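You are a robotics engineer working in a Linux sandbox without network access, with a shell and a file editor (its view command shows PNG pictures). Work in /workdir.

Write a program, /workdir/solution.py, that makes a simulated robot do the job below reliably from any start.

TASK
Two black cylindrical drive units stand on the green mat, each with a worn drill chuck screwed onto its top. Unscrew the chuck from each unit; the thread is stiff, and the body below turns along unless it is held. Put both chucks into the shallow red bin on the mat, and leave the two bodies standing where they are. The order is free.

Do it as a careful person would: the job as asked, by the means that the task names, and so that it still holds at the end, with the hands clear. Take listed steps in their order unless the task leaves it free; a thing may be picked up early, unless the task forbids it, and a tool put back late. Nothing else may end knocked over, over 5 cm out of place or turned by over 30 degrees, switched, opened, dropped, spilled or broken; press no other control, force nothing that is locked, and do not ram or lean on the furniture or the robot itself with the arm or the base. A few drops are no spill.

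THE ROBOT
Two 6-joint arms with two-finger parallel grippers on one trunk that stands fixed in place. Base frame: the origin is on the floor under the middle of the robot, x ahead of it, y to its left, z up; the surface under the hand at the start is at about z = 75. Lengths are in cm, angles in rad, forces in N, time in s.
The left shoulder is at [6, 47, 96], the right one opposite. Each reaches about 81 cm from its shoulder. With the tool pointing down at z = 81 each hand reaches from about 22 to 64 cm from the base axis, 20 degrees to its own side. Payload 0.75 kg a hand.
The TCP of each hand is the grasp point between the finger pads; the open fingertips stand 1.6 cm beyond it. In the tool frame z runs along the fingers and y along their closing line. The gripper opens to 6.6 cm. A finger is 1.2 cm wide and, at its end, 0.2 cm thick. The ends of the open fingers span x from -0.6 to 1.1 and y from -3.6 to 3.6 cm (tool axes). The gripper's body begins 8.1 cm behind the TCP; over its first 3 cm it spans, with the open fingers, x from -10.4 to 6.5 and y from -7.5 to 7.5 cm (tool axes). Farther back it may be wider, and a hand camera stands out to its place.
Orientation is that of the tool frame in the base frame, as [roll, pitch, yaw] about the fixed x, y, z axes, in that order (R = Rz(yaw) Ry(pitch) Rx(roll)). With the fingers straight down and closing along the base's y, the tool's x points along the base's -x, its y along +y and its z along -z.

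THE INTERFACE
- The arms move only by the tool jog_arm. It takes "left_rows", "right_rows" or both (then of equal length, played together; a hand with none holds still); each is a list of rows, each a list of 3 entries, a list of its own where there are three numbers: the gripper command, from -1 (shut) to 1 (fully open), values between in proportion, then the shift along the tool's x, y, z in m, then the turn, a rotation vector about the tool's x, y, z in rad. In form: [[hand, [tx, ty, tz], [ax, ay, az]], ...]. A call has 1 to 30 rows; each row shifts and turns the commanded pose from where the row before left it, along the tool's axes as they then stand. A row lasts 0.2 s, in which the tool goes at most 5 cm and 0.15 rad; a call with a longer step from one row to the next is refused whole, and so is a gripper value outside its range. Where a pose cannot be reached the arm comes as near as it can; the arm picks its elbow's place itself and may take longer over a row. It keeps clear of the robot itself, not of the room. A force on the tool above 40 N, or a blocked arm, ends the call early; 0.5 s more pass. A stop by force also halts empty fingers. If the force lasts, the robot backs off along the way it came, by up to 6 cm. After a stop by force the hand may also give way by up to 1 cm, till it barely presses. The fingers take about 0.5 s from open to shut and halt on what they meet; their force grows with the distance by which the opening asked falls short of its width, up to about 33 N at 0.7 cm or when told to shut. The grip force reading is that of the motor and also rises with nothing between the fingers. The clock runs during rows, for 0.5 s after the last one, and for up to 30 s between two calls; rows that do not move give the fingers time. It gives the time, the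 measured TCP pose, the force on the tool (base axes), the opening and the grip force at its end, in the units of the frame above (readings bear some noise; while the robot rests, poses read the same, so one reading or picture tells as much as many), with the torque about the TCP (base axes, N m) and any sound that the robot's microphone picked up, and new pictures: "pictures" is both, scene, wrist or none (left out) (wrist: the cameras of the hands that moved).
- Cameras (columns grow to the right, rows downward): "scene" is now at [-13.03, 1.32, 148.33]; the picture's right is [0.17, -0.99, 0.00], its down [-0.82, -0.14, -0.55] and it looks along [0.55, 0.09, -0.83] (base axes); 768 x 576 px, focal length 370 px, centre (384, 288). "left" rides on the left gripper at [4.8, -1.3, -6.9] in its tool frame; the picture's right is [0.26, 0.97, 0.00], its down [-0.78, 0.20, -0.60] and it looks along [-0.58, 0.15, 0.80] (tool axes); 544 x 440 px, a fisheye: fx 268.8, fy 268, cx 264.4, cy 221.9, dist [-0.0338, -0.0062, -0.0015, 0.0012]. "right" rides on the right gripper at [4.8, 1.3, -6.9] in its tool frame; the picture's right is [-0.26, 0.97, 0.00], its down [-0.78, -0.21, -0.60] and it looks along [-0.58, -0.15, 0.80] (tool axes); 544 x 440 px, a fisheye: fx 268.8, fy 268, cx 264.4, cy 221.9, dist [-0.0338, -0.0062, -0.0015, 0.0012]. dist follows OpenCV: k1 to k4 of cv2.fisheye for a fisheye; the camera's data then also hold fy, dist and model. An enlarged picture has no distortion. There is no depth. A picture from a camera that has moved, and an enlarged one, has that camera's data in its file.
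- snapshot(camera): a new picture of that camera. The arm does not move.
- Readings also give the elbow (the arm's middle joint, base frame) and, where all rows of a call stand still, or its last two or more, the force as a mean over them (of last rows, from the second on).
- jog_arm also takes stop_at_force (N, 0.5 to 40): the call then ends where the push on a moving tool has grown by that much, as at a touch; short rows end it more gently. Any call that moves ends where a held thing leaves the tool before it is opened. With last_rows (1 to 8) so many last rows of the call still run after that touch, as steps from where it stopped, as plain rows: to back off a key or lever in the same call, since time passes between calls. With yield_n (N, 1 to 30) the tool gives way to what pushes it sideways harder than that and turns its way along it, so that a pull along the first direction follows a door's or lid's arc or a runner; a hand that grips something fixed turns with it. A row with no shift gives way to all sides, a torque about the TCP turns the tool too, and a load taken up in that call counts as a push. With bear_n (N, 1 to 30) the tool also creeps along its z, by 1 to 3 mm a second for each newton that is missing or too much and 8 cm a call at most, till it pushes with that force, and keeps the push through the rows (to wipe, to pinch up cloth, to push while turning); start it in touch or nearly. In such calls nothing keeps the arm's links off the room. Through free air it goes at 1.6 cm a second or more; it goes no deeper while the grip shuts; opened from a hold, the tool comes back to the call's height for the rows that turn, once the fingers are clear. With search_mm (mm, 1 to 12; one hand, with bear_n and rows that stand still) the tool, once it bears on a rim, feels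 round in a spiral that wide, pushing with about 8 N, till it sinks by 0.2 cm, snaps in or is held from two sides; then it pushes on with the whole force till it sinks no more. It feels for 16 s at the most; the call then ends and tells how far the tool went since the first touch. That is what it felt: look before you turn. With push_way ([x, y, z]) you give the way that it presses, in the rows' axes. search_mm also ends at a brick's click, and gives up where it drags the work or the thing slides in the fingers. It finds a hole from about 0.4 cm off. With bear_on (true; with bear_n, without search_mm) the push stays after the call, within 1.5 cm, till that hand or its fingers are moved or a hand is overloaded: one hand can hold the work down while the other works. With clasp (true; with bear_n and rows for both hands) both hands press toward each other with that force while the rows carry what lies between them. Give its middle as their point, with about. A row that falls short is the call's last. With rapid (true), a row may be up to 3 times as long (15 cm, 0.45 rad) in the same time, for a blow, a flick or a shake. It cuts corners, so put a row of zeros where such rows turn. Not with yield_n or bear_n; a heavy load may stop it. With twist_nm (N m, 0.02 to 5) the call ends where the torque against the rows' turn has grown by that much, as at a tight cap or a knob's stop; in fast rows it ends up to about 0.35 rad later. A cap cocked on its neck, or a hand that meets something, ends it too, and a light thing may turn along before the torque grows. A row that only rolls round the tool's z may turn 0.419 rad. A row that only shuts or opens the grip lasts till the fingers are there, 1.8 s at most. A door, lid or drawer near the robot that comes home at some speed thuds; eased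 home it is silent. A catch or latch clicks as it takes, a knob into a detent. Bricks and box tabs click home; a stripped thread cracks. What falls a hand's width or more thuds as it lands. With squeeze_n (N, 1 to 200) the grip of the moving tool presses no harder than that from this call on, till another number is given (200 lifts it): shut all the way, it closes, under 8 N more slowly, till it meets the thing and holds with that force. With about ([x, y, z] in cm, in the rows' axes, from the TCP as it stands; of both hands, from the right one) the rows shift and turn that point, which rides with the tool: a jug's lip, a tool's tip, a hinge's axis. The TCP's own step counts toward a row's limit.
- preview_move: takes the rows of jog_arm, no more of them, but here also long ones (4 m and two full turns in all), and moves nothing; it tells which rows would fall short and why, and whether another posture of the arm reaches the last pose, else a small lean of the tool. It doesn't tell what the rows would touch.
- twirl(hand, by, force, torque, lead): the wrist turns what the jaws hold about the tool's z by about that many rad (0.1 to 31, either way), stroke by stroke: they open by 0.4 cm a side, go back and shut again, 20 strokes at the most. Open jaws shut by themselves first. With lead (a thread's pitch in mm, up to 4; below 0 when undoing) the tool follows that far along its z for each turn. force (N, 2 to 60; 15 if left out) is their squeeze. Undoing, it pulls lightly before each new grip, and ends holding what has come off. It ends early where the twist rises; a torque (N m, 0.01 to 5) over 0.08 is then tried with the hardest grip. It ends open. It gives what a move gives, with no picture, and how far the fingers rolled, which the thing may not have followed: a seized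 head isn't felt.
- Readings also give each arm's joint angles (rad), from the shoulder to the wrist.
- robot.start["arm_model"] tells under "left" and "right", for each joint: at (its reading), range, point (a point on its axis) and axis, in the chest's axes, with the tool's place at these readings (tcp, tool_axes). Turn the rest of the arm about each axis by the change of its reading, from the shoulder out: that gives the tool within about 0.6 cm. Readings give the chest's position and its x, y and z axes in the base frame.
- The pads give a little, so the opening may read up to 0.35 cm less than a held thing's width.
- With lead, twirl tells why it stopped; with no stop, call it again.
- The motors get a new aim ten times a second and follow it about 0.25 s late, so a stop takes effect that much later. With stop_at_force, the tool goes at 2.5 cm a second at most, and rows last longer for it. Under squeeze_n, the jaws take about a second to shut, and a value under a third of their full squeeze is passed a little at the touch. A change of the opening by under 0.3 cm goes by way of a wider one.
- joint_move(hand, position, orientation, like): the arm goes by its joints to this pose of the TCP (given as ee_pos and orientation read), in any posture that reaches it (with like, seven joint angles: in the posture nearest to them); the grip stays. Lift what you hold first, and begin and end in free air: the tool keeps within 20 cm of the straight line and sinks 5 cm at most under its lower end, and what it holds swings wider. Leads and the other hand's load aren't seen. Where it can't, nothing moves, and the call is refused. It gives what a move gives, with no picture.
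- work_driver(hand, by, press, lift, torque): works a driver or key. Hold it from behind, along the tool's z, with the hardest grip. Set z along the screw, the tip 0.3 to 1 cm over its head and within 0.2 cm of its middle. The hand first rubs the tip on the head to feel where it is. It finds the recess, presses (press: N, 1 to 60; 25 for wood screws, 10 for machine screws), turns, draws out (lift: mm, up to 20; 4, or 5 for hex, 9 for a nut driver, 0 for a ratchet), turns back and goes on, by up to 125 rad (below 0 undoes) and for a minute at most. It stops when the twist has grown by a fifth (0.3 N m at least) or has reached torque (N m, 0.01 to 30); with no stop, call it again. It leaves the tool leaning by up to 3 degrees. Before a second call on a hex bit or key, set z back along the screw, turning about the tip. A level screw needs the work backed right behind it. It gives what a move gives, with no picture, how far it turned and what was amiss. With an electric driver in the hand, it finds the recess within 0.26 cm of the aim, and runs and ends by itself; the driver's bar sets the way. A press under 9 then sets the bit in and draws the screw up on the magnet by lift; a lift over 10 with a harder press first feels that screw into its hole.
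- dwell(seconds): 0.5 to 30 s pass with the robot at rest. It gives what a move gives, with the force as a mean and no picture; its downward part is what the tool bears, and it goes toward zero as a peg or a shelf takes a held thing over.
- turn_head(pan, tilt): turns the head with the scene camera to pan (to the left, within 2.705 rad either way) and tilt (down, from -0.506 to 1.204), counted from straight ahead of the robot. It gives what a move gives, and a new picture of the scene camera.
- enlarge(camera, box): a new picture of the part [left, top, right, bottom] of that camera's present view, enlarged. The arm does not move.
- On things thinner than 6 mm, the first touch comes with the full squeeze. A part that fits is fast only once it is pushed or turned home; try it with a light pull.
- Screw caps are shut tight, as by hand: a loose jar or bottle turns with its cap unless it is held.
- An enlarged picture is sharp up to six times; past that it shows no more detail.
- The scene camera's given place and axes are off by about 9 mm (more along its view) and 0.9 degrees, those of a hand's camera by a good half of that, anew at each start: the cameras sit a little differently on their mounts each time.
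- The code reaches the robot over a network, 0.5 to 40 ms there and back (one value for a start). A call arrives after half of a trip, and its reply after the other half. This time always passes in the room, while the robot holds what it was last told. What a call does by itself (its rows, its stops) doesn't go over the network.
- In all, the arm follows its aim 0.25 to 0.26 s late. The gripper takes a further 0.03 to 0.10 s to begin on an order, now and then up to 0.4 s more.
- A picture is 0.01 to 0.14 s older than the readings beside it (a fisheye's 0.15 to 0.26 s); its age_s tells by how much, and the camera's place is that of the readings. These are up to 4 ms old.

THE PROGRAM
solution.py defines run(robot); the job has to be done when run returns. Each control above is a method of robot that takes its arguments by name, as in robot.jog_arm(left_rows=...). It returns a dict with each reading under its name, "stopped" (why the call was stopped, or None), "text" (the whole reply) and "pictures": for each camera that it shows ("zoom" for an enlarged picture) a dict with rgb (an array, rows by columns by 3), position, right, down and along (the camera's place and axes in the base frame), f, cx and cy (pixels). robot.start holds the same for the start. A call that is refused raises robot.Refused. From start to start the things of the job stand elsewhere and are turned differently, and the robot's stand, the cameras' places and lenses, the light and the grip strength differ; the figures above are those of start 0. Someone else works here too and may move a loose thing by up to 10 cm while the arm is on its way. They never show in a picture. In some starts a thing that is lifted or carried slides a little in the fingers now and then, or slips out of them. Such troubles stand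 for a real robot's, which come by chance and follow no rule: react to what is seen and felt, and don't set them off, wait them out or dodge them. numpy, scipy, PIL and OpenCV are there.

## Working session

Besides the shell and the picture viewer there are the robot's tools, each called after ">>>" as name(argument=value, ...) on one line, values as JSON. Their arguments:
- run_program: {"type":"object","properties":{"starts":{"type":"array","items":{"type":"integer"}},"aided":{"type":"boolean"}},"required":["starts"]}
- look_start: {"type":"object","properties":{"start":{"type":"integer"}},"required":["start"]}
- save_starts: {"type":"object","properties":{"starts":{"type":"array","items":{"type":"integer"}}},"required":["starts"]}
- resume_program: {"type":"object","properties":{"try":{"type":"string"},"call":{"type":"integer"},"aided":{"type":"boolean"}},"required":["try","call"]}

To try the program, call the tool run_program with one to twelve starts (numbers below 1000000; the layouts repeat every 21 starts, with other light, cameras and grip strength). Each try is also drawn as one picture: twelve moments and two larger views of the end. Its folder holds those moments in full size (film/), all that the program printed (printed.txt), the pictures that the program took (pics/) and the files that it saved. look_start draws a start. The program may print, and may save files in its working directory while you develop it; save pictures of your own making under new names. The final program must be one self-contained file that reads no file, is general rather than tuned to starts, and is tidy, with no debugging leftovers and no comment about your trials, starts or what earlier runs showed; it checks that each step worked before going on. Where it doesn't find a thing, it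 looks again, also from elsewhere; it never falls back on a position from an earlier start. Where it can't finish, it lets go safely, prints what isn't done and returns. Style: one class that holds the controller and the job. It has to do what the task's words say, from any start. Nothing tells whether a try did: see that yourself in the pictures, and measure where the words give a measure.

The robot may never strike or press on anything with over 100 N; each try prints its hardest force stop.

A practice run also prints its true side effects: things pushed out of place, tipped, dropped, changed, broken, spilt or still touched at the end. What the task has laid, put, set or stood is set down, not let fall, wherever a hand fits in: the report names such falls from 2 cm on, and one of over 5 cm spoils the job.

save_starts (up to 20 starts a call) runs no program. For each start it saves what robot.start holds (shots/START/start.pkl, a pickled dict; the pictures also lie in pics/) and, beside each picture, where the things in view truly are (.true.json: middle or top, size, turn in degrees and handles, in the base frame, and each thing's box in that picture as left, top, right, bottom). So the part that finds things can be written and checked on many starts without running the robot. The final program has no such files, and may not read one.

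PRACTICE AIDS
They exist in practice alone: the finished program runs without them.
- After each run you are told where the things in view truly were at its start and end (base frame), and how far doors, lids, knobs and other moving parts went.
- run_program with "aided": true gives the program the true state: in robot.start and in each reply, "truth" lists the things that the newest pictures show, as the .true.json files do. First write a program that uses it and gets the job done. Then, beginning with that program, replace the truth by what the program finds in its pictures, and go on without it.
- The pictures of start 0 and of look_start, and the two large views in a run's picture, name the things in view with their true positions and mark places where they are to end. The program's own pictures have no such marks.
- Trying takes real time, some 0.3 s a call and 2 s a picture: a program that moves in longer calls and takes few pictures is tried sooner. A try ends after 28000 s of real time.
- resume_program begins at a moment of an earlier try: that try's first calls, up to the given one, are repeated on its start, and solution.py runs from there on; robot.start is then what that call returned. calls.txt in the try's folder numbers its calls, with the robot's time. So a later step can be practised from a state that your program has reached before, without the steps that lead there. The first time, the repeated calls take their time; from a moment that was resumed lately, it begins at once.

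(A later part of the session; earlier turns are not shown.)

>>> run_program(starts=[3,4,5,6,7,8,9,10,11,12,13,14], aided=true)

```text
start 3: the program ran to its end; ended at 67 s after 40 calls; force stops 0; side effects: none; picture: runs/018_start3/film.png
truly, at the start (base frame, cm): drive unit middle [55.5, 18.0, 78.6], turned -153.0 degrees; keyless chuck middle [55.5, 18.0, 85.5], turned -153.0 degrees; parts bin middle [40.8, 3.3, 77.3], turned -111.0 degrees; drive unit middle [55.5, 5.0, 78.6], turned 105.0 degrees; keyless chuck middle [55.5, 5.0, 85.5], turned 105.0 degrees
truly, at the end (base frame, cm): drive unit middle [55.5, 18.3, 78.6], turned -155.0 degrees; keyless chuck middle [55.5, 18.3, 85.5], turned -155.0 degrees; parts bin middle [40.8, 3.3, 77.3], turned -111.0 degrees; drive unit middle [55.5, 5.0, 78.6], turned 105.0 degrees; keyless chuck middle [55.5, 5.0, 85.5], turned 105.0 degrees
 12  -2 -14] tau [ 0.1 -1.9 -2.1] q [ 0.55  1.65 -1.13  0.41  1.41] w 4.34
   truth 21 d [55.2, 17.4, 86.7] -153/2 k [55.1, 17.6, 93.6] -153/2 p [40.8, 3.3, 77.3] -111/0 d [55.5, 5.0, 78.6] 105/0 k [55.5, 5.0, 85.5] 105/0
  glide 22 l t34 p [55.8 16.8 87. ] miss [-0.41 -0.25 -0.32] qmiss [ -7   0  12 -11  -5   8] tau [ 0.4 -2.  -2.6] q [ 0.55  1.66 -1.15  0.4   1.43] w 4.34
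   truth 24 d [54.9, 17.3, 86.5] -154/2 k [54.8, 17.5, 93.4] -154/2 p [40.8, 3.3, 77.3] -111/0 d [55.5, 5.0, 78.6] 105/0 k [55.5, 5.0, 85.5] 105/0
  glide 25 l t41 p [56.4 17.  87.7] miss [ 0.21 -0.06  0.37] qmiss [  4   0  -7 -14   7  17] tau [-0.3 -1.9  0.6] q [ 0.55  1.64 -1.16  0.42  1.44] w 4.34
   truth 27 d [55.4, 17.5, 86.9] -154/3 k [55.3, 17.8, 93.8] -154/3 p [40.8, 3.3, 77.3] -111/0 d [55.5, 5.0, 78.6] 105/0 k [55.5, 5.0, 85.5] 105/0
  glide 28 l t48 p [56.  17.  87.1] miss [-0.17 -0.07 -0.18] qmiss [ -5   0   3  19  -3 -21] tau [ 0.2 -2.  -2.8] q [ 0.55  1.65 -1.12  0.41  1.4 ] w 4.31
   truth 30 d [55.1, 17.4, 86.7] -154/2 k [55.0, 17.7, 93.6] -154/2 p [40.8, 3.3, 77.3] -111/0 d [55.5, 5.0, 78.6] 105/0 k [55.5, 5.0, 85.5] 105/0
  glide 31 l t56 p [56.9 17.3 82. ] miss [ 0.4  -0.07  1.03] qmiss [ -2 -16  -2  -4  -7 -16] tau [ 0.3 -0.2 -0.5] q [ 0.67  1.65 -1.5   0.35  1.79] w 3.48
  glide 32 l t58 p [56.8 17.2 82. ] miss [ 0.29 -0.22  1.12] qmiss [  0 -16  -4   3   3  16] tau [-1.   0.2 -0. ] q [ 0.67  1.65 -1.49  0.36  1.82] w 3.46
  glide 33 l t59 p [56.9 17.3 82. ] miss [ 0.42 -0.11  1.06] qmiss [ -2 -16  -4  -6  -5 -12] tau [ 0.7 -0.4 -0.1] q [ 0.67  1.65 -1.5   0.35  1.8 ] w 3.45
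  glide 34 l t61 p [56.8 17.2 82. ] miss [ 0.29 -0.22  1.09] qmiss [  2 -16  -2 -15   9  28] tau [-0.6  0.7  0.6] q [ 0.67  1.65 -1.51  0.37  1.84] w 3.45
  glide 35 l t62 p [56.9 17.3 82. ] miss [ 0.39 -0.14  1.18] qmiss [  0 -18  -4   7  -2 -21] tau [ 0.9  0.9 -0.3] q [ 0.67  1.65 -1.49  0.36  1.79] w 3.45
  glide 36 l t64 p [56.9 17.3 82. ] miss [ 0.02 -0.02  0.  ] qmiss [ -2   0  -3  23  -3 -16] tau [-0.9 -0.1 -0. ] q [ 0.67  1.65 -1.47  0.35  1.78] w 3.45
   truth 37 d [55.4, 18.3, 78.6] -154/1 k [55.3, 18.3, 85.5] -154/1 p [40.8, 3.3, 77.3] -111/0 d [55.5, 5.0, 78.6] 105/0 k [55.5, 5.0, 85.5] 105/0
  glide 39 l t67 p [51.9 23.5 88. ] miss [-0.05  0.34 -0.13] qmiss [ 6 -1  5  6  0  4] tau [-0.6 -0.  -0.6] q [ 0.37  1.94 -1.36  0.43  1.74] w 6.6
   truth 40 d [55.5, 18.3, 78.6] -155/0 k [55.5, 18.3, 85.5] -155/0 p [40.8, 3.3, 77.3] -111/0 d [55.5, 5.0, 78.6] 105/0 k [55.5, 5.0, 85.5] 105/0

start 4: the program ran to its end; ended at 73 s after 45 calls; force stops 0; side effects: none; picture: runs/018_start4/film.png
truly, at the start (base frame, cm): drive unit middle [65.6, 28.7, 78.6], turned 129.0 degrees; keyless chuck middle [65.6, 28.7, 85.5], turned 129.0 degrees; parts bin middle [40.4, 26.4, 77.3], turned -25.0 degrees; drive unit middle [49.4, 5.8, 78.6], turned 38.0 degrees; keyless chuck middle [49.4, 5.8, 85.5], turned 38.0 degrees
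truly, at the end (base frame, cm): drive unit middle [65.6, 28.7, 78.6], turned 129.0 degrees; keyless chuck middle [65.6, 28.7, 85.5], turned 129.0 degrees; parts bin middle [40.4, 26.4, 77.3], turned -25.0 degrees; drive unit middle [49.5, 6.2, 78.6], turned 35.0 degrees; keyless chuck middle [49.5, 6.2, 85.5], turned 35.0 degrees
.21
   truth 24 d [65.6, 28.7, 78.6] 129/0 k [65.6, 28.7, 85.5] 129/0 p [40.4, 26.4, 77.3] -25/0 d [48.1, 7.4, 86.5] 38/0 k [48.1, 7.5, 93.4] 38/0
  glide 25 l t34 p [49.   7.6 86.5] miss [-0.04  0.02  0.02] qmiss [-2  0 -2 -3  4  7] tau [-0.3 -3.  -0.5] q [ 0.6   1.56  1.03  0.57 -1.42] w 4.21
   truth 27 d [65.6, 28.7, 78.6] 129/0 k [65.6, 28.7, 85.5] 129/0 p [40.4, 26.4, 77.3] -25/0 d [48.0, 7.5, 86.5] 38/0 k [48.0, 7.5, 93.4] 38/0
  glide 28 l t41 p [49.2  7.7 86.4] miss [ 0.1   0.09 -0.04] qmiss [ 4  0  2  2 -6 -3] tau [ 0.2 -3.1 -1.8] q [ 0.6   1.56  1.03  0.56 -1.43] w 4.21
   truth 30 d [65.6, 28.7, 78.6] 129/0 k [65.6, 28.7, 85.5] 129/0 p [40.4, 26.4, 77.3] -25/0 d [48.2, 7.6, 86.5] 38/0 k [48.2, 7.6, 93.4] 38/0
  glide 31 l t48 p [49.1  7.7 86.5] miss [0.03 0.15 0.01] qmiss [  0   0   2   2   6 -10] tau [ 0.8 -2.3  0.7] q [ 0.6   1.56  1.03  0.57 -1.44] w 4.21
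   truth 33 d [65.6, 28.7, 78.6] 129/0 k [65.6, 28.7, 85.5] 129/0 p [40.4, 26.4, 77.3] -25/0 d [48.1, 7.7, 86.5] 38/0 k [48.1, 7.7, 93.4] 38/0
  glide 34 l t56 p [49.2  7.4 86.5] miss [ 0.12 -0.22  0.01] qmiss [ 0  5 -9 -5 -3  5] tau [ 0.7 -2.4 -0.3] q [ 0.61  1.55  1.03  0.56 -1.42] w 4.21
   truth 36 d [65.6, 28.7, 78.6] 129/0 k [65.6, 28.7, 85.5] 129/0 p [40.4, 26.4, 77.3] -25/0 d [48.2, 7.3, 86.5] 37/0 k [48.2, 7.4, 93.4] 37/0
  glide 37 l t63 p [50.7  6.9 79.7] miss [ 0.2   0.51 -0.32] qmiss [8 2 5 0 0 1] tau [-0.2 -3.  -1.8] q [ 0.79  1.48  1.16  0.52 -1.57] w 4.18
  glide 38 l t64 p [50.6  6.2 80.1] miss [ 0.08 -0.14  0.04] qmiss [-1  2 -2  9 -2 -6] tau [ 0.5 -1.5 -0.3] q [ 0.79  1.47  1.17  0.52 -1.58] w 4.18
  glide 39 l t66 p [50.5  6.  79.2] miss [-0.01 -0.39  0.3 ] qmiss [-6  0 -9 -6  2  9] tau [-0.3 -2.6 -1.6] q [ 0.81  1.46  1.19  0.52 -1.6 ] w 4.22
  glide 40 l t68 p [50.6  6.4 78.5] miss [0.14 0.03 0.57] qmiss [  3 -12   8  12  -4  -6] tau [ 0.1 -1.1 -0.5] q [ 0.82  1.47  1.23  0.51 -1.65] w 4.18
  glide 41 l t69 p [50.6  6.4 78.5] miss [-0.   -0.06  0.08] qmiss [ 0 -2 -1 -9  0 12] tau [-0.5  1.5  1. ] q [ 0.82  1.47  1.23  0.51 -1.64] w 4.18
   truth 42 d [65.6, 28.7, 78.6] 129/0 k [65.6, 28.7, 85.5] 129/0 p [40.4, 26.4, 77.3] -25/0 d [49.5, 6.2, 78.6] 37/0 k [49.5, 6.2, 85.5] 37/0
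  glide 44 l t73 p [43.3  7.9 86.6] miss [-0.17  0.21 -0.91] qmiss [ -1  14   4  -2   1 -24] tau [ 0.5 -0.4  0.9] q [ 0.51  1.72  1.09  0.62 -1.6 ] w 6.6
   truth 45 d [65.6, 28.7, 78.6] 129/0 k [65.6, 28.7, 85.5] 129/0 p [40.4, 26.4, 77.3] -25/0 d [49.5, 6.2, 78.6] 35/0 k [49.5, 6.2, 85.5] 35/0

start 5: the program ran to its end; ended at 68 s after 40 calls; force stops 0; side effects: none; picture: runs/018_start5/film.png
truly, at the start (base frame, cm): drive unit middle [50.8, 1.0, 78.6], turned 44.0 degrees; keyless chuck middle [50.8, 1.0, 85.5], turned 44.0 degrees; parts bin middle [40.1, -23.6, 77.3], turned -53.0 degrees; drive unit middle [69.4, -23.4, 78.6], turned -26.0 degrees; keyless chuck middle [69.4, -23.4, 85.5], turned -26.0 degrees
truly, at the end (base frame, cm): drive unit middle [50.9, 0.7, 78.6], turned 45.0 degrees; keyless chuck middle [50.9, 0.7, 85.5], turned 45.0 degrees; parts bin middle [40.1, -23.6, 77.3], turned -53.0 degrees; drive unit middle [69.4, -23.4, 78.6], turned -26.0 degrees; keyless chuck middle [69.4, -23.4, 85.5], turned -26.0 degrees
16  0.25] qmiss [  1   1 -12   9  10  -1] tau [ 0.2 -3.6 -0.1] q [ 0.55  1.63 -0.89  0.33  1.21] w 4.36
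   truth 20 d [46.4, 5.2, 86.8] 43/1 k [46.3, 5.3, 93.7] 43/1 p [40.1, -23.6, 77.3] -53/0 d [69.4, -23.4, 78.6] -26/0 k [69.4, -23.4, 85.5] -26/0
  glide 21 l t28 p [46.   3.9 87.1] miss [-0.09  0.02 -0.1 ] qmiss [0 0 4 0 0 2] tau [-0.  -1.7 -0.4] q [ 0.55  1.63 -0.89  0.33  1.21] w 4.36
   truth 23 d [46.3, 5.2, 86.8] 43/1 k [46.2, 5.3, 93.7] 43/1 p [40.1, -23.6, 77.3] -53/0 d [69.4, -23.4, 78.6] -26/0 k [69.4, -23.4, 85.5] -26/0
  glide 24 l t36 p [46.3  3.5 87.7] miss [ 0.19 -0.4   0.49] qmiss [ -3   0 -12 -11  -3   9] tau [-0.2 -2.5 -0.2] q [ 0.55  1.62 -0.9   0.32  1.22] w 4.36
   truth 26 d [46.5, 4.8, 87.3] 44/2 k [46.4, 5.0, 94.2] 44/2 p [40.1, -23.6, 77.3] -53/0 d [69.4, -23.4, 78.6] -26/0 k [69.4, -23.4, 85.5] -26/0
  glide 27 l t43 p [46.   4.3 87. ] miss [-0.1   0.36 -0.29] qmiss [  4   0   4  19  11 -19] tau [ 0.2 -0.9 -2.1] q [ 0.55  1.63 -0.87  0.34  1.19] w 4.36
   truth 29 d [46.4, 5.4, 86.7] 44/1 k [46.4, 5.5, 93.6] 44/1 p [40.1, -23.6, 77.3] -53/0 d [69.4, -23.4, 78.6] -26/0 k [69.4, -23.4, 85.5] -26/0
  glide 30 l t51 p [45.9  3.3 87.6] miss [-0.16 -0.6   0.38] qmiss [-10   0  -7 -23  -7  21] tau [-0.2 -2.6 -0.2] q [ 0.55  1.62 -0.91  0.32  1.23] w 4.35
   truth 32 d [46.2, 4.6, 87.1] 43/2 k [46.0, 4.8, 94.0] 43/2 p [40.1, -23.6, 77.3] -53/0 d [69.4, -23.4, 78.6] -26/0 k [69.4, -23.4, 85.5] -26/0
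  glide 33 l t60 p [50.2 -0.4 80. ] miss [-0.07 -0.1  -0.49] qmiss [ -2  13 -11  15   8 -14] tau [ 0.5 -2.5 -1. ] q [ 0.86  1.3  -0.81  0.34  1.12] w 4.35
  glide 34 l t61 p [50.4 -0.3 79. ] miss [0.04 0.02 0.26] qmiss [ 0 -6  5 -4 -2  1] tau [ 0.7 -1.7 -2.2] q [ 0.88  1.31 -0.9   0.31  1.2 ] w 4.35
  glide 35 l t63 p [50.6 -0.7 79. ] miss [ 0.32 -0.37  1.16] qmiss [ -2 -14  -3 -18  -8   9] tau [-1.4 -1.3  0.3] q [ 0.89  1.3  -0.96  0.29  1.25] w 4.35
  glide 36 l t64 p [50.6 -0.6 79. ] miss [-0.03  0.06  0.02] qmiss [  0   0  -6  43  11 -39] tau [ 1.   1.6 -0.7] q [ 0.89  1.29 -0.91  0.3   1.22] w 4.35
   truth 37 d [50.9, 0.7, 78.6] 45/0 k [50.9, 0.7, 85.5] 45/0 p [40.1, -23.6, 77.3] -53/0 d [69.4, -23.4, 78.6] -26/0 k [69.4, -23.4, 85.5] -26/0
  glide 39 l t68 p [46.6  6.4 88.1] miss [-0.5   0.51  0.07] qmiss [  3 -19  32 -34  -3  42] tau [ 0.  -0.1 -1.8] q [ 0.5   1.68 -0.93  0.35  1.28] w 6.55
   truth 40 d [50.9, 0.7, 78.6] 45/0 k [50.9, 0.7, 85.5] 45/0 p [40.1, -23.6, 77.3] -53/0 d [69.4, -23.4, 78.6] -26/0 k [69.4, -23.4, 85.5] -26/0

start 6: the program ran to its end; ended at 69 s after 42 calls; force stops 0; side effects: none; picture: runs/018_start6/film.png
truly, at the start (base frame, cm): drive unit middle [58.7, 1.0, 78.6], turned 13.0 degrees; keyless chuck middle [58.7, 1.0, 85.5], turned 13.0 degrees; parts bin middle [36.8, -5.5, 77.2], turned -180.0 degrees; drive unit middle [52.0, 9.8, 78.6], turned 155.0 degrees; keyless chuck middle [52.0, 9.8, 85.5], turned 155.0 degrees
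truly, at the end (base frame, cm): drive unit middle [58.7, 1.0, 78.6], turned 13.0 degrees; keyless chuck middle [58.7, 1.0, 85.5], turned 13.0 degrees; parts bin middle [36.8, -5.5, 77.2], turned -180.0 degrees; drive unit middle [52.1, 9.7, 78.6], turned 156.0 degrees; keyless chuck middle [52.1, 9.7, 85.5], turned 156.0 degrees
4 10.  87.1] miss [-0.42 -0.42 -0.07] qmiss [-7  2  1 -7  8  1] tau [ 0.2 -2.7  0. ] q [ 0.56  1.66 -1.19  0.38  1.5 ] w 4.27
   truth 22 d [58.7, 1.0, 78.6] 13/0 k [58.7, 1.0, 85.5] 13/0 p [36.8, -5.5, 77.2] -180/0 d [50.7, 10.2, 86.4] 155/1 k [50.8, 10.3, 93.3] 155/1
  glide 23 l t31 p [51.3  9.9 87.1] miss [-0.13 -0.11 -0.03] qmiss [ -4   0   0  11  -1 -11] tau [ 0.5 -1.5 -2.4] q [ 0.56  1.66 -1.18  0.37  1.49] w 4.27
   truth 25 d [58.7, 1.0, 78.6] 13/0 k [58.7, 1.0, 85.5] 13/0 p [36.8, -5.5, 77.2] -180/0 d [50.6, 10.2, 86.4] 155/0 k [50.7, 10.2, 93.3] 155/0
  glide 26 l t38 p [51.1  9.8 87. ] miss [-0.28 -0.17 -0.08] qmiss [-4  0  4 -2  5  7] tau [-0.  -1.2 -2.2] q [ 0.56  1.66 -1.2   0.38  1.51] w 4.27
   truth 28 d [58.7, 1.0, 78.6] 13/0 k [58.7, 1.0, 85.5] 13/0 p [36.8, -5.5, 77.2] -180/0 d [50.5, 10.1, 86.4] 155/1 k [50.5, 10.2, 93.3] 155/1
  glide 29 l t46 p [51.4  9.9 87.1] miss [ 0.   -0.08  0.  ] qmiss [ -4   0   0   9  -8 -16] tau [ 0.5 -2.4 -1.5] q [ 0.56  1.66 -1.18  0.37  1.49] w 4.27
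   truth 31 d [58.7, 1.0, 78.6] 13/0 k [58.7, 1.0, 85.5] 13/0 p [36.8, -5.5, 77.2] -180/0 d [50.7, 10.2, 86.4] 156/1 k [50.7, 10.3, 93.3] 156/1
  glide 32 l t53 p [50.9  9.7 86.9] miss [-0.47 -0.32 -0.17] qmiss [-7  0  4  0  5  1] tau [-0.5 -2.6 -2.6] q [ 0.56  1.66 -1.19  0.38  1.5 ] w 4.27
   truth 34 d [58.7, 1.0, 78.6] 13/0 k [58.7, 1.0, 85.5] 13/0 p [36.8, -5.5, 77.2] -180/0 d [50.3, 10.0, 86.3] 154/1 k [50.3, 10.1, 93.2] 154/1
  glide 35 l t61 p [52.8  9.8 80.6] miss [ 0.08  0.15 -0.09] qmiss [ -1   0   5 -12 -12  12] tau [ 0.3 -1.8 -1. ] q [ 0.72  1.61 -1.52  0.33  1.85] w 4.27
  glide 36 l t63 p [52.9  9.6 79.7] miss [ 0.2  -0.12  0.33] qmiss [ 3 -2 -7  8 10 -9] tau [-0.1 -2.5 -0.6] q [ 0.75  1.6  -1.57  0.35  1.91] w 4.27
  glide 37 l t64 p [52.8  9.6 79.2] miss [ 0.04 -0.13  0.66] qmiss [ -2 -12   5 -19  -1  13] tau [ 0.6 -0.2 -0.9] q [ 0.76  1.61 -1.64  0.34  1.98] w 4.29
  glide 38 l t66 p [52.8  9.5 79.2] miss [ 0.   -0.02  0.04] qmiss [  0  -2  -4  26  -5 -28] tau [-0.6 -0.2  0.4] q [ 0.76  1.6  -1.62  0.33  1.95] w 4.29
   truth 39 d [58.7, 1.0, 78.6] 13/0 k [58.7, 1.0, 85.5] 13/0 p [36.8, -5.5, 77.2] -180/0 d [52.0, 9.7, 78.6] 156/0 k [52.0, 9.7, 85.5] 156/0
  glide 41 l t69 p [48.9 16.2 87.8] miss [ 0.04  0.18 -0.07] qmiss [ 4  0  1  3  1 -2] tau [-0.3  0.1  0.5] q [ 0.4   1.9  -1.4   0.4   1.79] w 6.6
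   truth 42 d [58.7, 1.0, 78.6] 13/0 k [58.7, 1.0, 85.5] 13/0 p [36.8, -5.5, 77.2] -180/0 d [52.1, 9.7, 78.6] 156/0 k [52.1, 9.7, 85.5] 156/0

start 7: the program ran to its end; ended at 66 s after 40 calls; force stops 0; side effects: none; picture: runs/018_start7/film.png
truly, at the start (base frame, cm): drive unit middle [41.0, 17.3, 78.6], turned 152.0 degrees; keyless chuck middle [41.0, 17.3, 85.5], turned 152.0 degrees; parts bin middle [40.8, -4.8, 77.2], turned -143.0 degrees; drive unit middle [57.8, -1.1, 78.6], turned -40.0 degrees; keyless chuck middle [57.8, -1.1, 85.5], turned -40.0 degrees
truly, at the end (base frame, cm): drive unit middle [41.2, 17.1, 78.6], turned 152.0 degrees; keyless chuck middle [41.2, 17.1, 85.5], turned 152.0 degrees; parts bin middle [40.8, -4.8, 77.2], turned -143.0 degrees; drive unit middle [57.8, -1.1, 78.6], turned -40.0 degrees; keyless chuck middle [57.8, -1.1, 85.5], turned -40.0 degrees
] qmiss [  1   8   2  16   4 -12] tau [ 0.6 -1.6 -2.7] q [ 0.29  2.13 -1.61  0.46  1.97] w 4.29
   truth 20 d [41.1, 17.6, 86.2] 152/1 k [41.1, 17.5, 93.1] 152/1 p [40.8, -4.8, 77.2] -143/0 d [57.8, -1.1, 78.6] -40/0 k [57.8, -1.1, 85.5] -40/0
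  glide 21 l t29 p [42.3 17.2 87.4] miss [-0.1  -0.2   0.08] qmiss [-3  0 -2  3  5 -5] tau [ 0.5 -1.8 -1.7] q [ 0.29  2.13 -1.6   0.46  1.96] w 4.29
   truth 23 d [41.0, 17.4, 86.3] 152/0 k [41.0, 17.4, 93.2] 152/0 p [40.8, -4.8, 77.2] -143/0 d [57.8, -1.1, 78.6] -40/0 k [57.8, -1.1, 85.5] -40/0
  glide 24 l t36 p [42.  17.3 87.1] miss [-0.39 -0.13 -0.3 ] qmiss [-12  -2   7   8 -13 -17] tau [ 0.3 -2.1 -2.3] q [ 0.28  2.14 -1.6   0.44  1.95] w 4.29
   truth 26 d [40.8, 17.4, 86.0] 152/1 k [40.8, 17.3, 92.9] 152/1 p [40.8, -4.8, 77.2] -143/0 d [57.8, -1.1, 78.6] -40/0 k [57.8, -1.1, 85.5] -40/0
  glide 27 l t43 p [42.4 17.2 87.4] miss [-0.08 -0.24  0.05] qmiss [ -2   4   0 -18  10  23] tau [-0.1 -2.   0.7] q [ 0.29  2.13 -1.62  0.47  1.99] w 4.29
   truth 29 d [41.0, 17.4, 86.1] 152/1 k [40.9, 17.4, 93.0] 152/1 p [40.8, -4.8, 77.2] -143/0 d [57.8, -1.1, 78.6] -40/0 k [57.8, -1.1, 85.5] -40/0
  glide 30 l t51 p [42.7 17.4 87.8] miss [ 0.25 -0.05  0.39] qmiss [ 0 -5 -7 14 -4 -8] tau [ 0.4 -0.8 -0.2] q [ 0.28  2.13 -1.59  0.45  1.96] w 4.29
   truth 32 d [41.3, 17.6, 86.5] 152/1 k [41.2, 17.6, 93.4] 152/1 p [40.8, -4.8, 77.2] -143/0 d [57.8, -1.1, 78.6] -40/0 k [57.8, -1.1, 85.5] -40/0
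  glide 33 l t58 p [42.7 17.3 81.3] miss [-0.   -0.02 -0.08] qmiss [ -2   2   1 -14  -3   8] tau [ 0.6 -2.2 -1.4] q [ 0.46  2.14 -2.01  0.5   2.41] w 4.29
  glide 34 l t60 p [42.6 17.2 80. ] miss [-0.11 -0.08 -0.08] qmiss [-1  3  1 -1  5  7] tau [-0.2 -2.7 -1.2] q [ 0.5   2.14 -2.06  0.52  2.48] w 4.29
  glide 35 l t62 p [43.  16.9 79.8] miss [ 0.33 -0.38  0.99] qmiss [ -2 -17  -2  -3   9  -9] tau [-0.7  2.5 -0.3] q [ 0.52  2.13 -2.11  0.54  2.52] w 4.2
  glide 36 l t63 p [43.  16.9 79.8] miss [ 0.06 -0.02  0.01] qmiss [ -4  -2  -4  12 -14 -16] tau [ 1.2 -0.   0.8] q [ 0.52  2.13 -2.1   0.53  2.5 ] w 4.2
   truth 37 d [41.2, 17.1, 78.6] 152/0 k [41.2, 17.1, 85.5] 152/0 p [40.8, -4.8, 77.2] -143/0 d [57.8, -1.1, 78.6] -40/0 k [57.8, -1.1, 85.5] -40/0
  glide 39 l t66 p [39.2 24.2 88.5] miss [-0.07  0.11  0.13] qmiss [ 1 -7  5  2 -2  1] tau [-0.2  0.6 -1.3] q [ 0.12  2.36 -1.61  0.55  2.11] w 6.6
   truth 40 d [41.2, 17.1, 78.6] 152/0 k [41.2, 17.1, 85.5] 152/0 p [40.8, -4.8, 77.2] -143/0 d [57.8, -1.1, 78.6] -40/0 k [57.8, -1.1, 85.5] -40/0

start 8: the program ran to its end; ended at 74 s after 45 calls; force stops 0; side effects: none; picture: runs/018_start8/film.png
truly, at the start (base frame, cm): drive unit middle [65.9, 19.5, 78.6], turned 93.0 degrees; keyless chuck middle [65.9, 19.5, 85.5], turned 93.0 degrees; parts bin middle [37.1, 11.7, 77.3], turned 107.0 degrees; drive unit middle [53.7, 12.0, 78.6], turned -74.0 degrees; keyless chuck middle [53.7, 12.0, 85.5], turned -74.0 degrees
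truly, at the end (base frame, cm): drive unit middle [65.9, 19.5, 78.6], turned 93.0 degrees; keyless chuck middle [65.9, 19.5, 85.5], turned 93.0 degrees; parts bin middle [37.1, 11.7, 77.3], turned 107.0 degrees; drive unit middle [53.7, 11.9, 78.6], turned -75.0 degrees; keyless chuck middle [53.7, 11.9, 85.5], turned -75.0 degrees
k [65.9, 19.5, 85.5] 93/0 p [37.1, 11.7, 77.3] 107/0 d [52.6, 12.6, 86.6] -75/1 k [52.7, 12.6, 93.5] -75/1
  glide 25 l t33 p [52.3 12.  86.4] miss [-0.03 -0.1   0.11] qmiss [-2 -2  0  0  1  1] tau [ 0.4 -2.5 -0.7] q [ 0.64  1.49 -0.96  0.72  1.54] w 4.41
   truth 27 d [65.9, 19.5, 78.6] 93/0 k [65.9, 19.5, 85.5] 93/0 p [37.1, 11.7, 77.3] 107/0 d [52.5, 12.5, 86.6] -75/1 k [52.6, 12.5, 93.5] -75/1
  glide 28 l t41 p [52.2 12.2 85.9] miss [-0.04  0.1  -0.34] qmiss [ 0  5  0 12  0 -9] tau [ 0.6 -2.7 -2.8] q [ 0.65  1.49 -0.95  0.72  1.53] w 4.38
   truth 30 d [65.9, 19.5, 78.6] 93/0 k [65.9, 19.5, 85.5] 93/0 p [37.1, 11.7, 77.3] 107/0 d [52.6, 12.8, 86.3] -77/1 k [52.7, 12.7, 93.2] -77/1
  glide 31 l t48 p [51.8 11.9 86.2] miss [-0.44 -0.22 -0.04] qmiss [ -5  -6  14 -11  -2   7] tau [ 0.3 -2.5 -2.5] q [ 0.64  1.5  -0.98  0.71  1.54] w 4.38
   truth 33 d [65.9, 19.5, 78.6] 93/0 k [65.9, 19.5, 85.5] 93/0 p [37.1, 11.7, 77.3] 107/0 d [52.1, 12.5, 86.5] -77/1 k [52.2, 12.5, 93.4] -77/1
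  glide 34 l t56 p [52.4 12.1 86.1] miss [ 0.09 -0.02 -0.12] qmiss [  2   8 -12  12   8  -9] tau [ 0.7 -3.  -1. ] q [ 0.65  1.48 -0.95  0.72  1.53] w 4.38
   truth 36 d [65.9, 19.5, 78.6] 93/0 k [65.9, 19.5, 85.5] 93/0 p [37.1, 11.7, 77.3] 107/0 d [52.6, 12.7, 86.3] -77/1 k [52.7, 12.7, 93.2] -77/1
  glide 37 l t63 p [53.3 11.5 79.6] miss [-0.09 -0.09 -0.21] qmiss [-3  2  1  1 -6  0] tau [ 0.3 -2.5 -0.7] q [ 0.8   1.44 -1.08  0.64  1.69] w 4.38
  glide 38 l t65 p [53.7 11.7 78.5] miss [0.24 0.05 0.09] qmiss [  2   1  -1 -14  -8   9] tau [ 0.2 -2.7 -0.7] q [ 0.83  1.44 -1.13  0.62  1.74] w 4.38
  glide 39 l t67 p [53.6 11.2 78.3] miss [ 0.17 -0.37  1.05] qmiss [ -3 -15  -3  -5   4   0] tau [ 0.8  0.4 -0.8] q [ 0.84  1.43 -1.14  0.63  1.76] w 4.39
  glide 40 l t68 p [53.6 11.2 78.3] miss [-0.01 -0.02  0.05] qmiss [-2 -2  0  8 -5 -7] tau [-1.8  1.1  2.3] q [ 0.84  1.43 -1.13  0.62  1.75] w 4.39
   truth 41 d [65.9, 19.5, 78.6] 93/0 k [65.9, 19.5, 85.5] 93/0 p [37.1, 11.7, 77.3] 107/0 d [53.8, 11.8, 78.6] -77/0 k [53.8, 11.8, 85.5] -77/0
  glide 43 l t72 p [50.8 18.2 86.6] miss [-0.99 -0.21 -0.83] qmiss [-13   2  14  27   3 -11] tau [-0.3  0.3 -1.1] q [ 0.53  1.66 -0.98  0.76  1.67] w 6.56
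  glide 44 l t74 p [51.9 18.5 87.4] miss [ 0.14  0.09 -0.13] qmiss [  3   2   5 -13  -9  13] tau [ 0.3 -1.   0.9] q [ 0.53  1.65 -1.02  0.75  1.69] w 6.56
   truth 45 d [65.9, 19.5, 78.6] 93/0 k [65.9, 19.5, 85.5] 93/0 p [37.1, 11.7, 77.3] 107/0 d [53.7, 11.9, 78.6] -75/0 k [53.7, 11.9, 85.5] -75/0

start 9: the program ran to its end; ended at 72 s after 44 calls; force stops 0; side effects: none; picture: runs/018_start9/film.png
truly, at the start (base frame, cm): drive unit middle [60.2, 25.1, 78.6], turned -83.0 degrees; keyless chuck middle [60.2, 25.1, 85.5], turned -83.0 degrees; parts bin middle [38.6, 13.9, 77.2], turned -105.0 degrees; drive unit middle [56.7, 8.0, 78.6], turned -2.0 degrees; keyless chuck middle [56.7, 8.0, 85.5], turned -2.0 degrees
truly, at the end (base frame, cm): drive unit middle [60.9, 24.7, 78.6], turned -86.0 degrees; keyless chuck middle [60.9, 24.7, 85.5], turned -86.0 degrees; parts bin middle [38.6, 13.9, 77.2], turned -105.0 degrees; drive unit middle [56.7, 8.0, 78.6], turned -2.0 degrees; keyless chuck middle [56.7, 8.0, 85.5], turned -2.0 degrees
 23 l t30 p [62.2 23.8 86.7] miss [-0.05  0.12 -0.35] qmiss [ 2  5  2  3  1 -6] tau [-0.2 -3.6 -1.6] q [ 0.62  1.52 -0.88  0.4   1.16] w 3.93
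   truth 24 d [60.3, 25.2, 86.6] -86/2 k [60.4, 25.0, 93.4] -86/2 p [38.6, 13.9, 77.2] -105/0 d [56.7, 8.0, 78.6] -2/0 k [56.7, 8.0, 85.5] -2/0
  glide 25 l t33 p [62.2 23.5 86.7] miss [-0.03 -0.26  0.12] qmiss [-4  0  0 -5 -4  2] tau [-0.1 -1.7 -0. ] q [ 0.62  1.52 -0.89  0.39  1.16] w 3.93
   truth 27 d [60.3, 25.1, 86.5] -86/2 k [60.4, 24.8, 93.4] -86/2 p [38.6, 13.9, 77.2] -105/0 d [56.7, 8.0, 78.6] -2/0 k [56.7, 8.0, 85.5] -2/0
  glide 28 l t40 p [62.4 23.7 86.9] miss [ 0.17 -0.12  0.31] qmiss [ 0  0 -9  3  7 -1] tau [ 0.5 -2.2 -0.1] q [ 0.62  1.51 -0.88  0.4   1.15] w 3.93
   truth 30 d [60.5, 25.2, 86.8] -86/2 k [60.6, 25.0, 93.7] -86/2 p [38.6, 13.9, 77.2] -105/0 d [56.7, 8.0, 78.6] -2/0 k [56.7, 8.0, 85.5] -2/0
  glide 31 l t48 p [62.1 23.8 86.5] miss [-0.14  0.02 -0.15] qmiss [ 0 -2  5  3 -2 -1] tau [ 0.8 -2.  -3.1] q [ 0.62  1.52 -0.88  0.4   1.15] w 3.93
   truth 33 d [60.2, 25.3, 86.5] -86/2 k [60.4, 25.0, 93.4] -86/2 p [38.6, 13.9, 77.2] -105/0 d [56.7, 8.0, 78.6] -2/0 k [56.7, 8.0, 85.5] -2/0
  glide 34 l t55 p [62.2 23.4 86.7] miss [ 0.04 -0.35  0.09] qmiss [-5  2 -4 -9 -2  7] tau [-0.  -3.4 -0.6] q [ 0.63  1.51 -0.89  0.4   1.16] w 3.93
   truth 36 d [60.3, 24.9, 86.5] -86/2 k [60.4, 24.7, 93.4] -86/2 p [38.6, 13.9, 77.2] -105/0 d [56.7, 8.0, 78.6] -2/0 k [56.7, 8.0, 85.5] -2/0
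  glide 37 l t62 p [62.7 23.4 80.5] miss [-0.04 -0.07 -0.05] qmiss [ -2   1  -2  14  -3 -16] tau [ 0.2 -3.  -1. ] q [ 0.76  1.5  -1.17  0.33  1.46] w 3.93
  glide 38 l t64 p [62.8 23.6 79. ] miss [ 0.12  0.15 -0.25] qmiss [  5   7  -3 -16   0  16] tau [ 0.5 -3.  -1.3] q [ 0.8   1.49 -1.26  0.32  1.56] w 3.93
  glide 39 l t66 p [63.  22.9 79.1] miss [ 0.31 -0.56  1.24] qmiss [ -8 -17  -7   7  -1  -5] tau [-0.3  0.3  0.7] q [ 0.8   1.48 -1.32  0.31  1.62] w 3.93
  glide 40 l t68 p [63.  22.9 79. ] miss [ 0.    0.04 -0.03] qmiss [ 2  0  0  2  2 -9] tau [1.  1.3 0.6] q [ 0.8   1.48 -1.32  0.31  1.62] w 3.93
   truth 41 d [60.9, 24.6, 78.7] -86/2 k [60.9, 24.3, 85.6] -86/2 p [38.6, 13.9, 77.2] -105/0 d [56.7, 8.0, 78.6] -2/0 k [56.7, 8.0, 85.5] -2/0
  glide 43 l t72 p [57.2 28.6 87.7] miss [-0.17  0.4  -0.32] qmiss [8 0 7 8 2 6] tau [-0.3  0.3 -0.1] q [ 0.44  1.81 -1.13  0.39  1.49] w 6.59
   truth 44 d [60.9, 24.7, 78.6] -86/0 k [60.9, 24.7, 85.5] -86/0 p [38.6, 13.9, 77.2] -105/0 d [56.7, 8.0, 78.6] -2/0 k [56.7, 8.0, 85.5] -2/0

start 10: the program ran to its end; ended at 70 s after 43 calls; force stops 0; side effects: none; picture: runs/018_start10/film.png
truly, at the start (base frame, cm): drive unit middle [63.4, 6.4, 78.6], turned -146.0 degrees; keyless chuck middle [63.4, 6.4, 85.5], turned -146.0 degrees; parts bin middle [41.6, -1.4, 77.2], turned 49.0 degrees; drive unit middle [50.0, -18.6, 78.6], turned 83.0 degrees; keyless chuck middle [50.0, -18.6, 85.5], turned 83.0 degrees
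truly, at the end (base frame, cm): drive unit middle [63.4, 6.4, 78.6], turned -146.0 degrees; keyless chuck middle [63.4, 6.4, 85.5], turned -146.0 degrees; parts bin middle [41.6, -1.4, 77.2], turned 49.0 degrees; drive unit middle [50.2, -18.7, 78.6], turned 86.0 degrees; keyless chuck middle [50.2, -18.7, 85.5], turned 86.0 degrees
6 -8 -9  1] tau [ 0.6 -2.1 -2.1] q [ 0.42  1.91 -1.4   0.3   1.73] w 4.13
   truth 23 d [63.4, 6.4, 78.6] -146/0 k [63.4, 6.4, 85.5] -146/0 p [41.6, -1.4, 77.2] 49/0 d [49.7, -19.0, 86.4] 84/1 k [49.7, -19.0, 93.3] 84/1
  glide 24 r t32 p [ 50.7 -18.4  86.8] miss [ 0.34 -0.05  0.28] qmiss [ -5   0  -5 -15   0  17] tau [-0.4  0.2 -0.4] q [ 0.42  1.91 -1.41  0.3   1.75] w 4.13
   truth 26 d [63.4, 6.4, 78.6] -146/0 k [63.4, 6.4, 85.5] -146/0 p [41.6, -1.4, 77.2] 49/0 d [50.0, -19.1, 86.6] 84/0 k [50.1, -19.1, 93.5] 84/0
  glide 27 r t40 p [ 50.1 -18.2  86.4] miss [-0.22  0.19 -0.14] qmiss [  5   2   0  13   2 -14] tau [-0.1 -1.3 -2.8] q [ 0.42  1.91 -1.38  0.3   1.72] w 4.07
   truth 29 d [63.4, 6.4, 78.6] -146/0 k [63.4, 6.4, 85.5] -146/0 p [41.6, -1.4, 77.2] 49/0 d [49.4, -18.8, 86.3] 87/2 k [49.6, -18.6, 93.2] 87/2
  glide 30 r t47 p [ 50.3 -18.7  86.2] miss [-0.07 -0.39 -0.27] qmiss [ -7   0  12 -24  -5  21] tau [ 0.2 -1.9 -1. ] q [ 0.42  1.92 -1.42  0.3   1.75] w 4.07
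   truth 32 d [63.4, 6.4, 78.6] -146/0 k [63.4, 6.4, 85.5] -146/0 p [41.6, -1.4, 77.2] 49/0 d [49.5, -19.4, 86.1] 87/2 k [49.7, -19.2, 93.0] 87/2
  glide 33 r t55 p [ 50.5 -18.   86.6] miss [0.12 0.37 0.16] qmiss [  5   4 -14  27   4 -27] tau [-0.4 -2.6  0.5] q [ 0.42  1.9  -1.37  0.3   1.7 ] w 4.07
   truth 35 d [63.4, 6.4, 78.6] -146/0 k [63.4, 6.4, 85.5] -146/0 p [41.6, -1.4, 77.2] 49/0 d [49.6, -18.7, 86.4] 87/2 k [49.8, -18.6, 93.3] 87/2
  glide 36 r t62 p [ 50.7 -18.3  80. ] miss [ 0.1   0.15 -0.02] qmiss [ -1   3  -6 -11  -4  10] tau [-0.2 -2.4 -0.6] q [ 0.58  1.91 -1.92  0.32  2.29] w 4.07
  glide 37 r t64 p [ 50.3 -18.3  78.7] miss [-0.26  0.19 -0.12] qmiss [  6   0   5 -23  -1  23] tau [-0.2 -2.5 -0.5] q [ 0.61  1.92 -2.01  0.33  2.38] w 4.07
  glide 38 r t66 p [ 51.  -18.2  78.6] miss [0.39 0.26 1.07] qmiss [  4 -17  -6  29   5 -28] tau [ 0.3  1.1 -0.4] q [ 0.63  1.9  -2.04  0.35  2.41] w 4.06
  glide 39 r t67 p [ 51.  -18.2  78.6] miss [ 0.06 -0.02  0.04] qmiss [-2 -2 -2  7 -5 -5] tau [-0.4  1.  -0.6] q [ 0.63  1.9  -2.03  0.35  2.41] w 4.06
   truth 40 d [63.4, 6.4, 78.6] -146/0 k [63.4, 6.4, 85.5] -146/0 p [41.6, -1.4, 77.2] 49/0 d [50.2, -18.7, 78.6] 86/0 k [50.2, -18.7, 85.5] 86/0
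  glide 42 r t70 p [ 43.5 -20.2  87.8] miss [-0.08  0.05  0.3 ] qmiss [ 0 -9  3  0 -4 -1] tau [-0.2  0.4 -0.4] q [ 0.24  2.17 -1.58  0.36  2.  ] w 6.57
   truth 43 d [63.4, 6.4, 78.6] -146/0 k [63.4, 6.4, 85.5] -146/0 p [41.6, -1.4, 77.2] 49/0 d [50.2, -18.7, 78.6] 86/0 k [50.2, -18.7, 85.5] 86/0

start 11: the program ran to its end; ended at 77 s after 46 calls; force stops 0; side effects: none; picture: runs/018_start11/film.png
truly, at the start (base frame, cm): drive unit middle [65.4, 10.8, 78.6], turned 56.0 degrees; keyless chuck middle [65.4, 10.8, 85.5], turned 56.0 degrees; parts bin middle [38.9, 0.3, 77.3], turned 0.0 degrees; drive unit middle [61.0, -8.8, 78.6], turned 131.0 degrees; keyless chuck middle [61.0, -8.8, 85.5], turned 131.0 degrees
truly, at the end (base frame, cm): drive unit middle [65.4, 10.8, 78.6], turned 56.0 degrees; keyless chuck middle [65.4, 10.8, 85.5], turned 56.0 degrees; parts bin middle [38.9, 0.3, 77.3], turned 0.0 degrees; drive unit middle [61.2, -8.5, 78.6], turned 129.0 degrees; keyless chuck middle [61.2, -8.5, 85.5], turned 129.0 degrees; parts tray middle [100.0, -20.0, 83.0], turned 90.0 degrees
56/0 p [38.9, 0.3, 77.3] 0/0 d [53.7, -13.9, 86.6] 130/1 k [53.7, -14.0, 93.5] 130/1
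  glide 27 r t40 p [ 54.  -13.3  87. ] miss [-0.13 -0.09 -0.24] qmiss [  3   0   7 -12 -12  14] tau [-0.4 -2.4 -1.7] q [ 0.56  1.61  0.96  0.4  -1.24] w 4.37
   truth 29 d [65.4, 10.8, 78.6] 56/0 k [65.4, 10.8, 85.5] 56/0 p [38.9, 0.3, 77.3] 0/0 d [53.5, -13.9, 86.4] 129/1 k [53.5, -13.9, 93.3] 129/1
  glide 30 r t48 p [ 53.9 -13.   87.2] miss [-0.21  0.2  -0.03] qmiss [ 2  1 -3  0 14  5] tau [ 0.3 -2.   0.2] q [ 0.56  1.6   0.97  0.42 -1.25] w 4.37
   truth 32 d [65.4, 10.8, 78.6] 56/0 k [65.4, 10.8, 85.5] 56/0 p [38.9, 0.3, 77.3] 0/0 d [53.4, -13.7, 86.5] 130/1 k [53.5, -13.8, 93.4] 130/1
  glide 33 r t55 p [ 54.1 -13.3  87. ] miss [ 0.02 -0.16 -0.23] qmiss [  2   1   6  -5 -12   7] tau [-1.  -3.  -2.3] q [ 0.56  1.61  0.97  0.4  -1.25] w 4.37
   truth 35 d [65.4, 10.8, 78.6] 56/0 k [65.4, 10.8, 85.5] 56/0 p [38.9, 0.3, 77.3] 0/0 d [53.7, -13.9, 86.4] 129/1 k [53.6, -14.0, 93.3] 129/1
  glide 36 r t64 p [61.4 -8.2 80.3] miss [-0.38  0.18 -0.44] qmiss [  3   5  -4 -12  14  10] tau [-0.1 -2.3 -2.7] q [ 0.96  1.08  0.73  0.49 -0.99] w 4.35
  glide 37 r t66 p [61.6 -8.6 80.1] miss [-0.12 -0.18 -0.59] qmiss [-1  5  8  5 -7 -4] tau [ 0.  -4.7 -2.8] q [ 0.96  1.09  0.75  0.47 -1.  ] w 4.35
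  glide 38 r t67 p [61.4 -8.3 80.1] miss [-0.38  0.09 -0.56] qmiss [  3   5   6   9   2 -14] tau [-0.  -3.3 -0.2] q [ 0.96  1.09  0.75  0.48 -1.01] w 4.35
  glide 39 r t68 p [61.9 -8.7 80.3] miss [ 0.11 -0.31 -0.38] qmiss [ -3   5   1 -14  -5  17] tau [-0.2 -2.6 -2.6] q [ 0.96  1.08  0.73  0.47 -0.98] w 4.35
  glide 40 r t70 p [61.5 -8.  79.3] miss [-0.25  0.47  0.16] qmiss [  6  -1   0  13  -1 -17] tau [-1.9 -2.1 -2.3] q [ 0.99  1.08  0.79  0.46 -1.06] w 4.35
  glide 41 r t72 p [61.7 -8.  79.2] miss [-0.02  0.46  1.15] qmiss [  6 -19   3  -2   0  11] tau [ 0.9 -1.3  0.3] q [ 0.99  1.08  0.8   0.44 -1.05] w 4.35
  glide 42 r t73 p [61.7 -8.  79.2] miss [-0.02  0.02 -0.  ] qmiss [ 0  0 -2 -5  2  3] tau [-0.4  1.2 -0.2] q [ 0.99  1.07  0.8   0.45 -1.05] w 4.35
   truth 43 d [65.4, 10.8, 78.6] 56/0 k [65.4, 10.8, 85.5] 56/0 p [38.9, 0.3, 77.3] 0/0 d [61.2, -8.5, 78.6] 129/0 k [61.2, -8.5, 85.5] 129/0
  glide 45 r t77 p [ 57.4 -14.1  87.4] miss [-0.29  0.18 -0.86] qmiss [  2  14   0   5   3 -14] tau [ 0.3 -0.5  1.5] q [ 0.63  1.46  0.85  0.49 -1.16] w 6.59
   truth 46 d [65.4, 10.8, 78.6] 56/0 k [65.4, 10.8, 85.5] 56/0 p [38.9, 0.3, 77.3] 0/0 d [61.2, -8.5, 78.6] 129/0 k [61.2, -8.5, 85.5] 129/0

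start 12: the program ran to its end; ended at 68 s after 41 calls; force stops 0; side effects: none; picture: runs/018_start12/film.png
truly, at the start (base frame, cm): drive unit middle [66.8, 22.0, 78.6], turned 116.0 degrees; keyless chuck middle [66.8, 22.0, 85.5], turned 116.0 degrees; parts bin middle [38.5, 10.2, 77.3], turned 127.0 degrees; drive unit middle [58.4, -13.1, 78.6], turned -142.0 degrees; keyless chuck middle [58.4, -13.1, 85.5], turned -142.0 degrees
truly, at the end (base frame, cm): drive unit middle [66.8, 22.0, 78.6], turned 116.0 degrees; keyless chuck middle [66.8, 22.0, 85.5], turned 116.0 degrees; parts bin middle [38.5, 10.2, 77.3], turned 127.0 degrees; drive unit middle [58.4, -13.0, 78.6], turned -145.0 degrees; keyless chuck middle [58.4, -13.0, 85.5], turned -145.0 degrees
3 -2.4 -1.4] q [ 0.54  1.66 -0.93  0.36  1.24] w 4.41
   truth 21 d [66.8, 22.0, 78.6] 116/0 k [66.8, 22.0, 85.5] 116/0 p [38.5, 10.2, 77.3] 127/0 d [54.7, -15.8, 86.1] -142/2 k [54.8, -15.7, 93.0] -142/2
  glide 22 r t29 p [ 54.5 -15.8  86.5] miss [-0.16  0.21 -0.  ] qmiss [ 3  0  0 10  0 -7] tau [-0.3 -2.5 -2.7] q [ 0.54  1.66 -0.92  0.36  1.23] w 4.22
   truth 24 d [66.8, 22.0, 78.6] 116/0 k [66.8, 22.0, 85.5] 116/0 p [38.5, 10.2, 77.3] 127/0 d [54.2, -15.7, 86.0] -145/4 k [54.6, -15.6, 92.9] -145/4
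  glide 25 r t37 p [ 54.7 -16.3  86.3] miss [-0.04 -0.27 -0.18] qmiss [-4  0  5 -2  0  0] tau [ 0.3 -1.7 -3.1] q [ 0.54  1.66 -0.93  0.36  1.24] w 4.22
   truth 27 d [66.8, 22.0, 78.6] 116/0 k [66.8, 22.0, 85.5] 116/0 p [38.5, 10.2, 77.3] 127/0 d [54.3, -16.2, 85.9] -145/4 k [54.7, -16.0, 92.7] -145/4
  glide 28 r t44 p [ 54.8 -15.9  86.7] miss [0.13 0.12 0.15] qmiss [  0   0  -2 -12  -3  11] tau [-0.2 -2.9 -0.6] q [ 0.54  1.66 -0.94  0.36  1.25] w 4.22
   truth 30 d [66.8, 22.0, 78.6] 116/0 k [66.8, 22.0, 85.5] 116/0 p [38.5, 10.2, 77.3] 127/0 d [54.4, -15.9, 86.0] -145/3 k [54.7, -15.8, 92.9] -145/3
  glide 31 r t51 p [ 54.6 -16.3  86.4] miss [-0.07 -0.23 -0.16] qmiss [ 0  0  4 -7  9  9] tau [ 0.  -2.7 -1.1] q [ 0.54  1.66 -0.94  0.37  1.25] w 4.22
   truth 33 d [66.8, 22.0, 78.6] 116/0 k [66.8, 22.0, 85.5] 116/0 p [38.5, 10.2, 77.3] 127/0 d [54.2, -16.2, 85.8] -145/4 k [54.6, -16.0, 92.7] -145/4
  glide 34 r t59 p [ 58.4 -13.3  80.4] miss [-0.04  0.03 -0.12] qmiss [  0   0   5 -15  -9  10] tau [ 0.4 -2.4 -0.6] q [ 0.78  1.45 -1.04  0.32  1.35] w 4.22
  glide 35 r t61 p [ 58.5 -13.2  79.3] miss [0.09 0.11 0.11] qmiss [  0   0  -5  14  -2 -15] tau [ 0.6 -1.9 -2.3] q [ 0.81  1.44 -1.08  0.32  1.4 ] w 4.22
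  glide 36 r t63 p [ 58.8 -13.2  79.1] miss [0.38 0.13 1.04] qmiss [ -4 -15  -2  -7  -5  -4] tau [-0.1 -0.  -0.8] q [ 0.82  1.44 -1.16  0.3   1.47] w 4.22
  glide 37 r t64 p [ 58.8 -13.2  79.1] miss [-0.    0.02  0.01] qmiss [ 0  0 -2 16  1 -5] tau [-0.4  0.2  1.5] q [ 0.82  1.43 -1.14  0.3   1.46] w 4.22
   truth 38 d [66.8, 22.0, 78.6] 116/0 k [66.8, 22.0, 85.5] 116/0 p [38.5, 10.2, 77.3] 127/0 d [58.4, -13.0, 78.6] -145/1 k [58.4, -13.1, 85.5] -145/1
  glide 40 r t68 p [ 51.7 -15.5  87.9] miss [ 0.06 -0.39 -0.2 ] qmiss [ -1   2   6 -30  10  42] tau [-0.   0.   0.9] q [ 0.46  1.75 -1.05  0.39  1.42] w 6.59
   truth 41 d [66.8, 22.0, 78.6] 116/0 k [66.8, 22.0, 85.5] 116/0 p [38.5, 10.2, 77.3] 127/0 d [58.4, -13.0, 78.6] -145/0 k [58.4, -13.0, 85.5] -145/0

start 13: the program ran to its end; ended at 66 s after 41 calls; force stops 0; side effects: none; picture: runs/018_start13/film.png
truly, at the start (base frame, cm): drive unit middle [56.6, -5.5, 78.6], turned -114.0 degrees; keyless chuck middle [56.6, -5.5, 85.5], turned -114.0 degrees; parts bin middle [37.9, -15.0, 77.3], turned -64.0 degrees; drive unit middle [58.7, -27.7, 78.6], turned 80.0 degrees; keyless chuck middle [58.7, -27.7, 85.5], turned 80.0 degrees
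truly, at the end (base frame, cm): drive unit middle [56.6, -5.5, 78.6], turned -114.0 degrees; keyless chuck middle [56.6, -5.5, 85.5], turned -114.0 degrees; parts bin middle [37.9, -15.0, 77.3], turned -64.0 degrees; drive unit middle [59.1, -27.3, 78.6], turned 78.0 degrees; keyless chuck middle [59.1, -27.3, 85.5], turned 78.0 degrees
8.6] 80/0 k [58.7, -27.7, 85.5] 80/0
  glide 21 r t28 p [ 58.3 -26.6  87. ] miss [-0.06 -0.38  0.18] qmiss [  0  -5   5 -18  17  13] tau [-0.6 -1.9 -1.2] q [ 0.5   1.74 -1.18  0.4   1.51] w 4.48
   truth 22 d [56.6, -5.5, 78.6] -114/0 k [56.6, -5.5, 85.5] -114/0 p [37.9, -15.0, 77.3] -64/0 d [58.4, -28.0, 86.6] 79/1 k [58.5, -28.0, 93.5] 79/1
  glide 23 r t31 p [ 58.4 -26.3  87.1] miss [-0.02  0.37  0.11] qmiss [  5   0   0 -14  -3  21] tau [-0.8 -1.8 -1.4] q [ 0.5   1.74 -1.2   0.4   1.53] w 4.48
   truth 25 d [56.6, -5.5, 78.6] -114/0 k [56.6, -5.5, 85.5] -114/0 p [37.9, -15.0, 77.3] -64/0 d [58.5, -27.7, 86.7] 79/0 k [58.5, -27.7, 93.6] 79/0
  glide 26 r t38 p [ 58.2 -26.4  86.9] miss [-0.21  0.23 -0.07] qmiss [  5   0  -2  26   6 -31] tau [-0.4 -1.5 -0.8] q [ 0.5   1.74 -1.16  0.41  1.48] w 4.48
   truth 28 d [56.6, -5.5, 78.6] -114/0 k [56.6, -5.5, 85.5] -114/0 p [37.9, -15.0, 77.3] -64/0 d [58.3, -27.8, 86.0] 78/2 k [58.1, -27.6, 92.9] 78/2
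  glide 29 r t45 p [ 58.1 -26.4  86.8] miss [-0.24  0.27 -0.2 ] qmiss [  4   0  11 -21 -12  23] tau [ 0.  -1.9 -2.1] q [ 0.5   1.75 -1.21  0.39  1.53] w 4.48
   truth 31 d [56.6, -5.5, 78.6] -114/0 k [56.6, -5.5, 85.5] -114/0 p [37.9, -15.0, 77.3] -64/0 d [58.3, -27.8, 86.0] 78/2 k [58.1, -27.7, 92.8] 78/2
  glide 32 r t53 p [ 58.5 -26.7  87.1] miss [ 0.12 -0.03  0.1 ] qmiss [  2   3  -9  19  13 -22] tau [ 0.1 -3.1 -0.3] q [ 0.51  1.73 -1.17  0.41  1.48] w 4.48
   truth 34 d [56.6, -5.5, 78.6] -114/0 k [56.6, -5.5, 85.5] -114/0 p [37.9, -15.0, 77.3] -64/0 d [58.5, -28.1, 86.1] 77/2 k [58.4, -27.9, 93.0] 77/2
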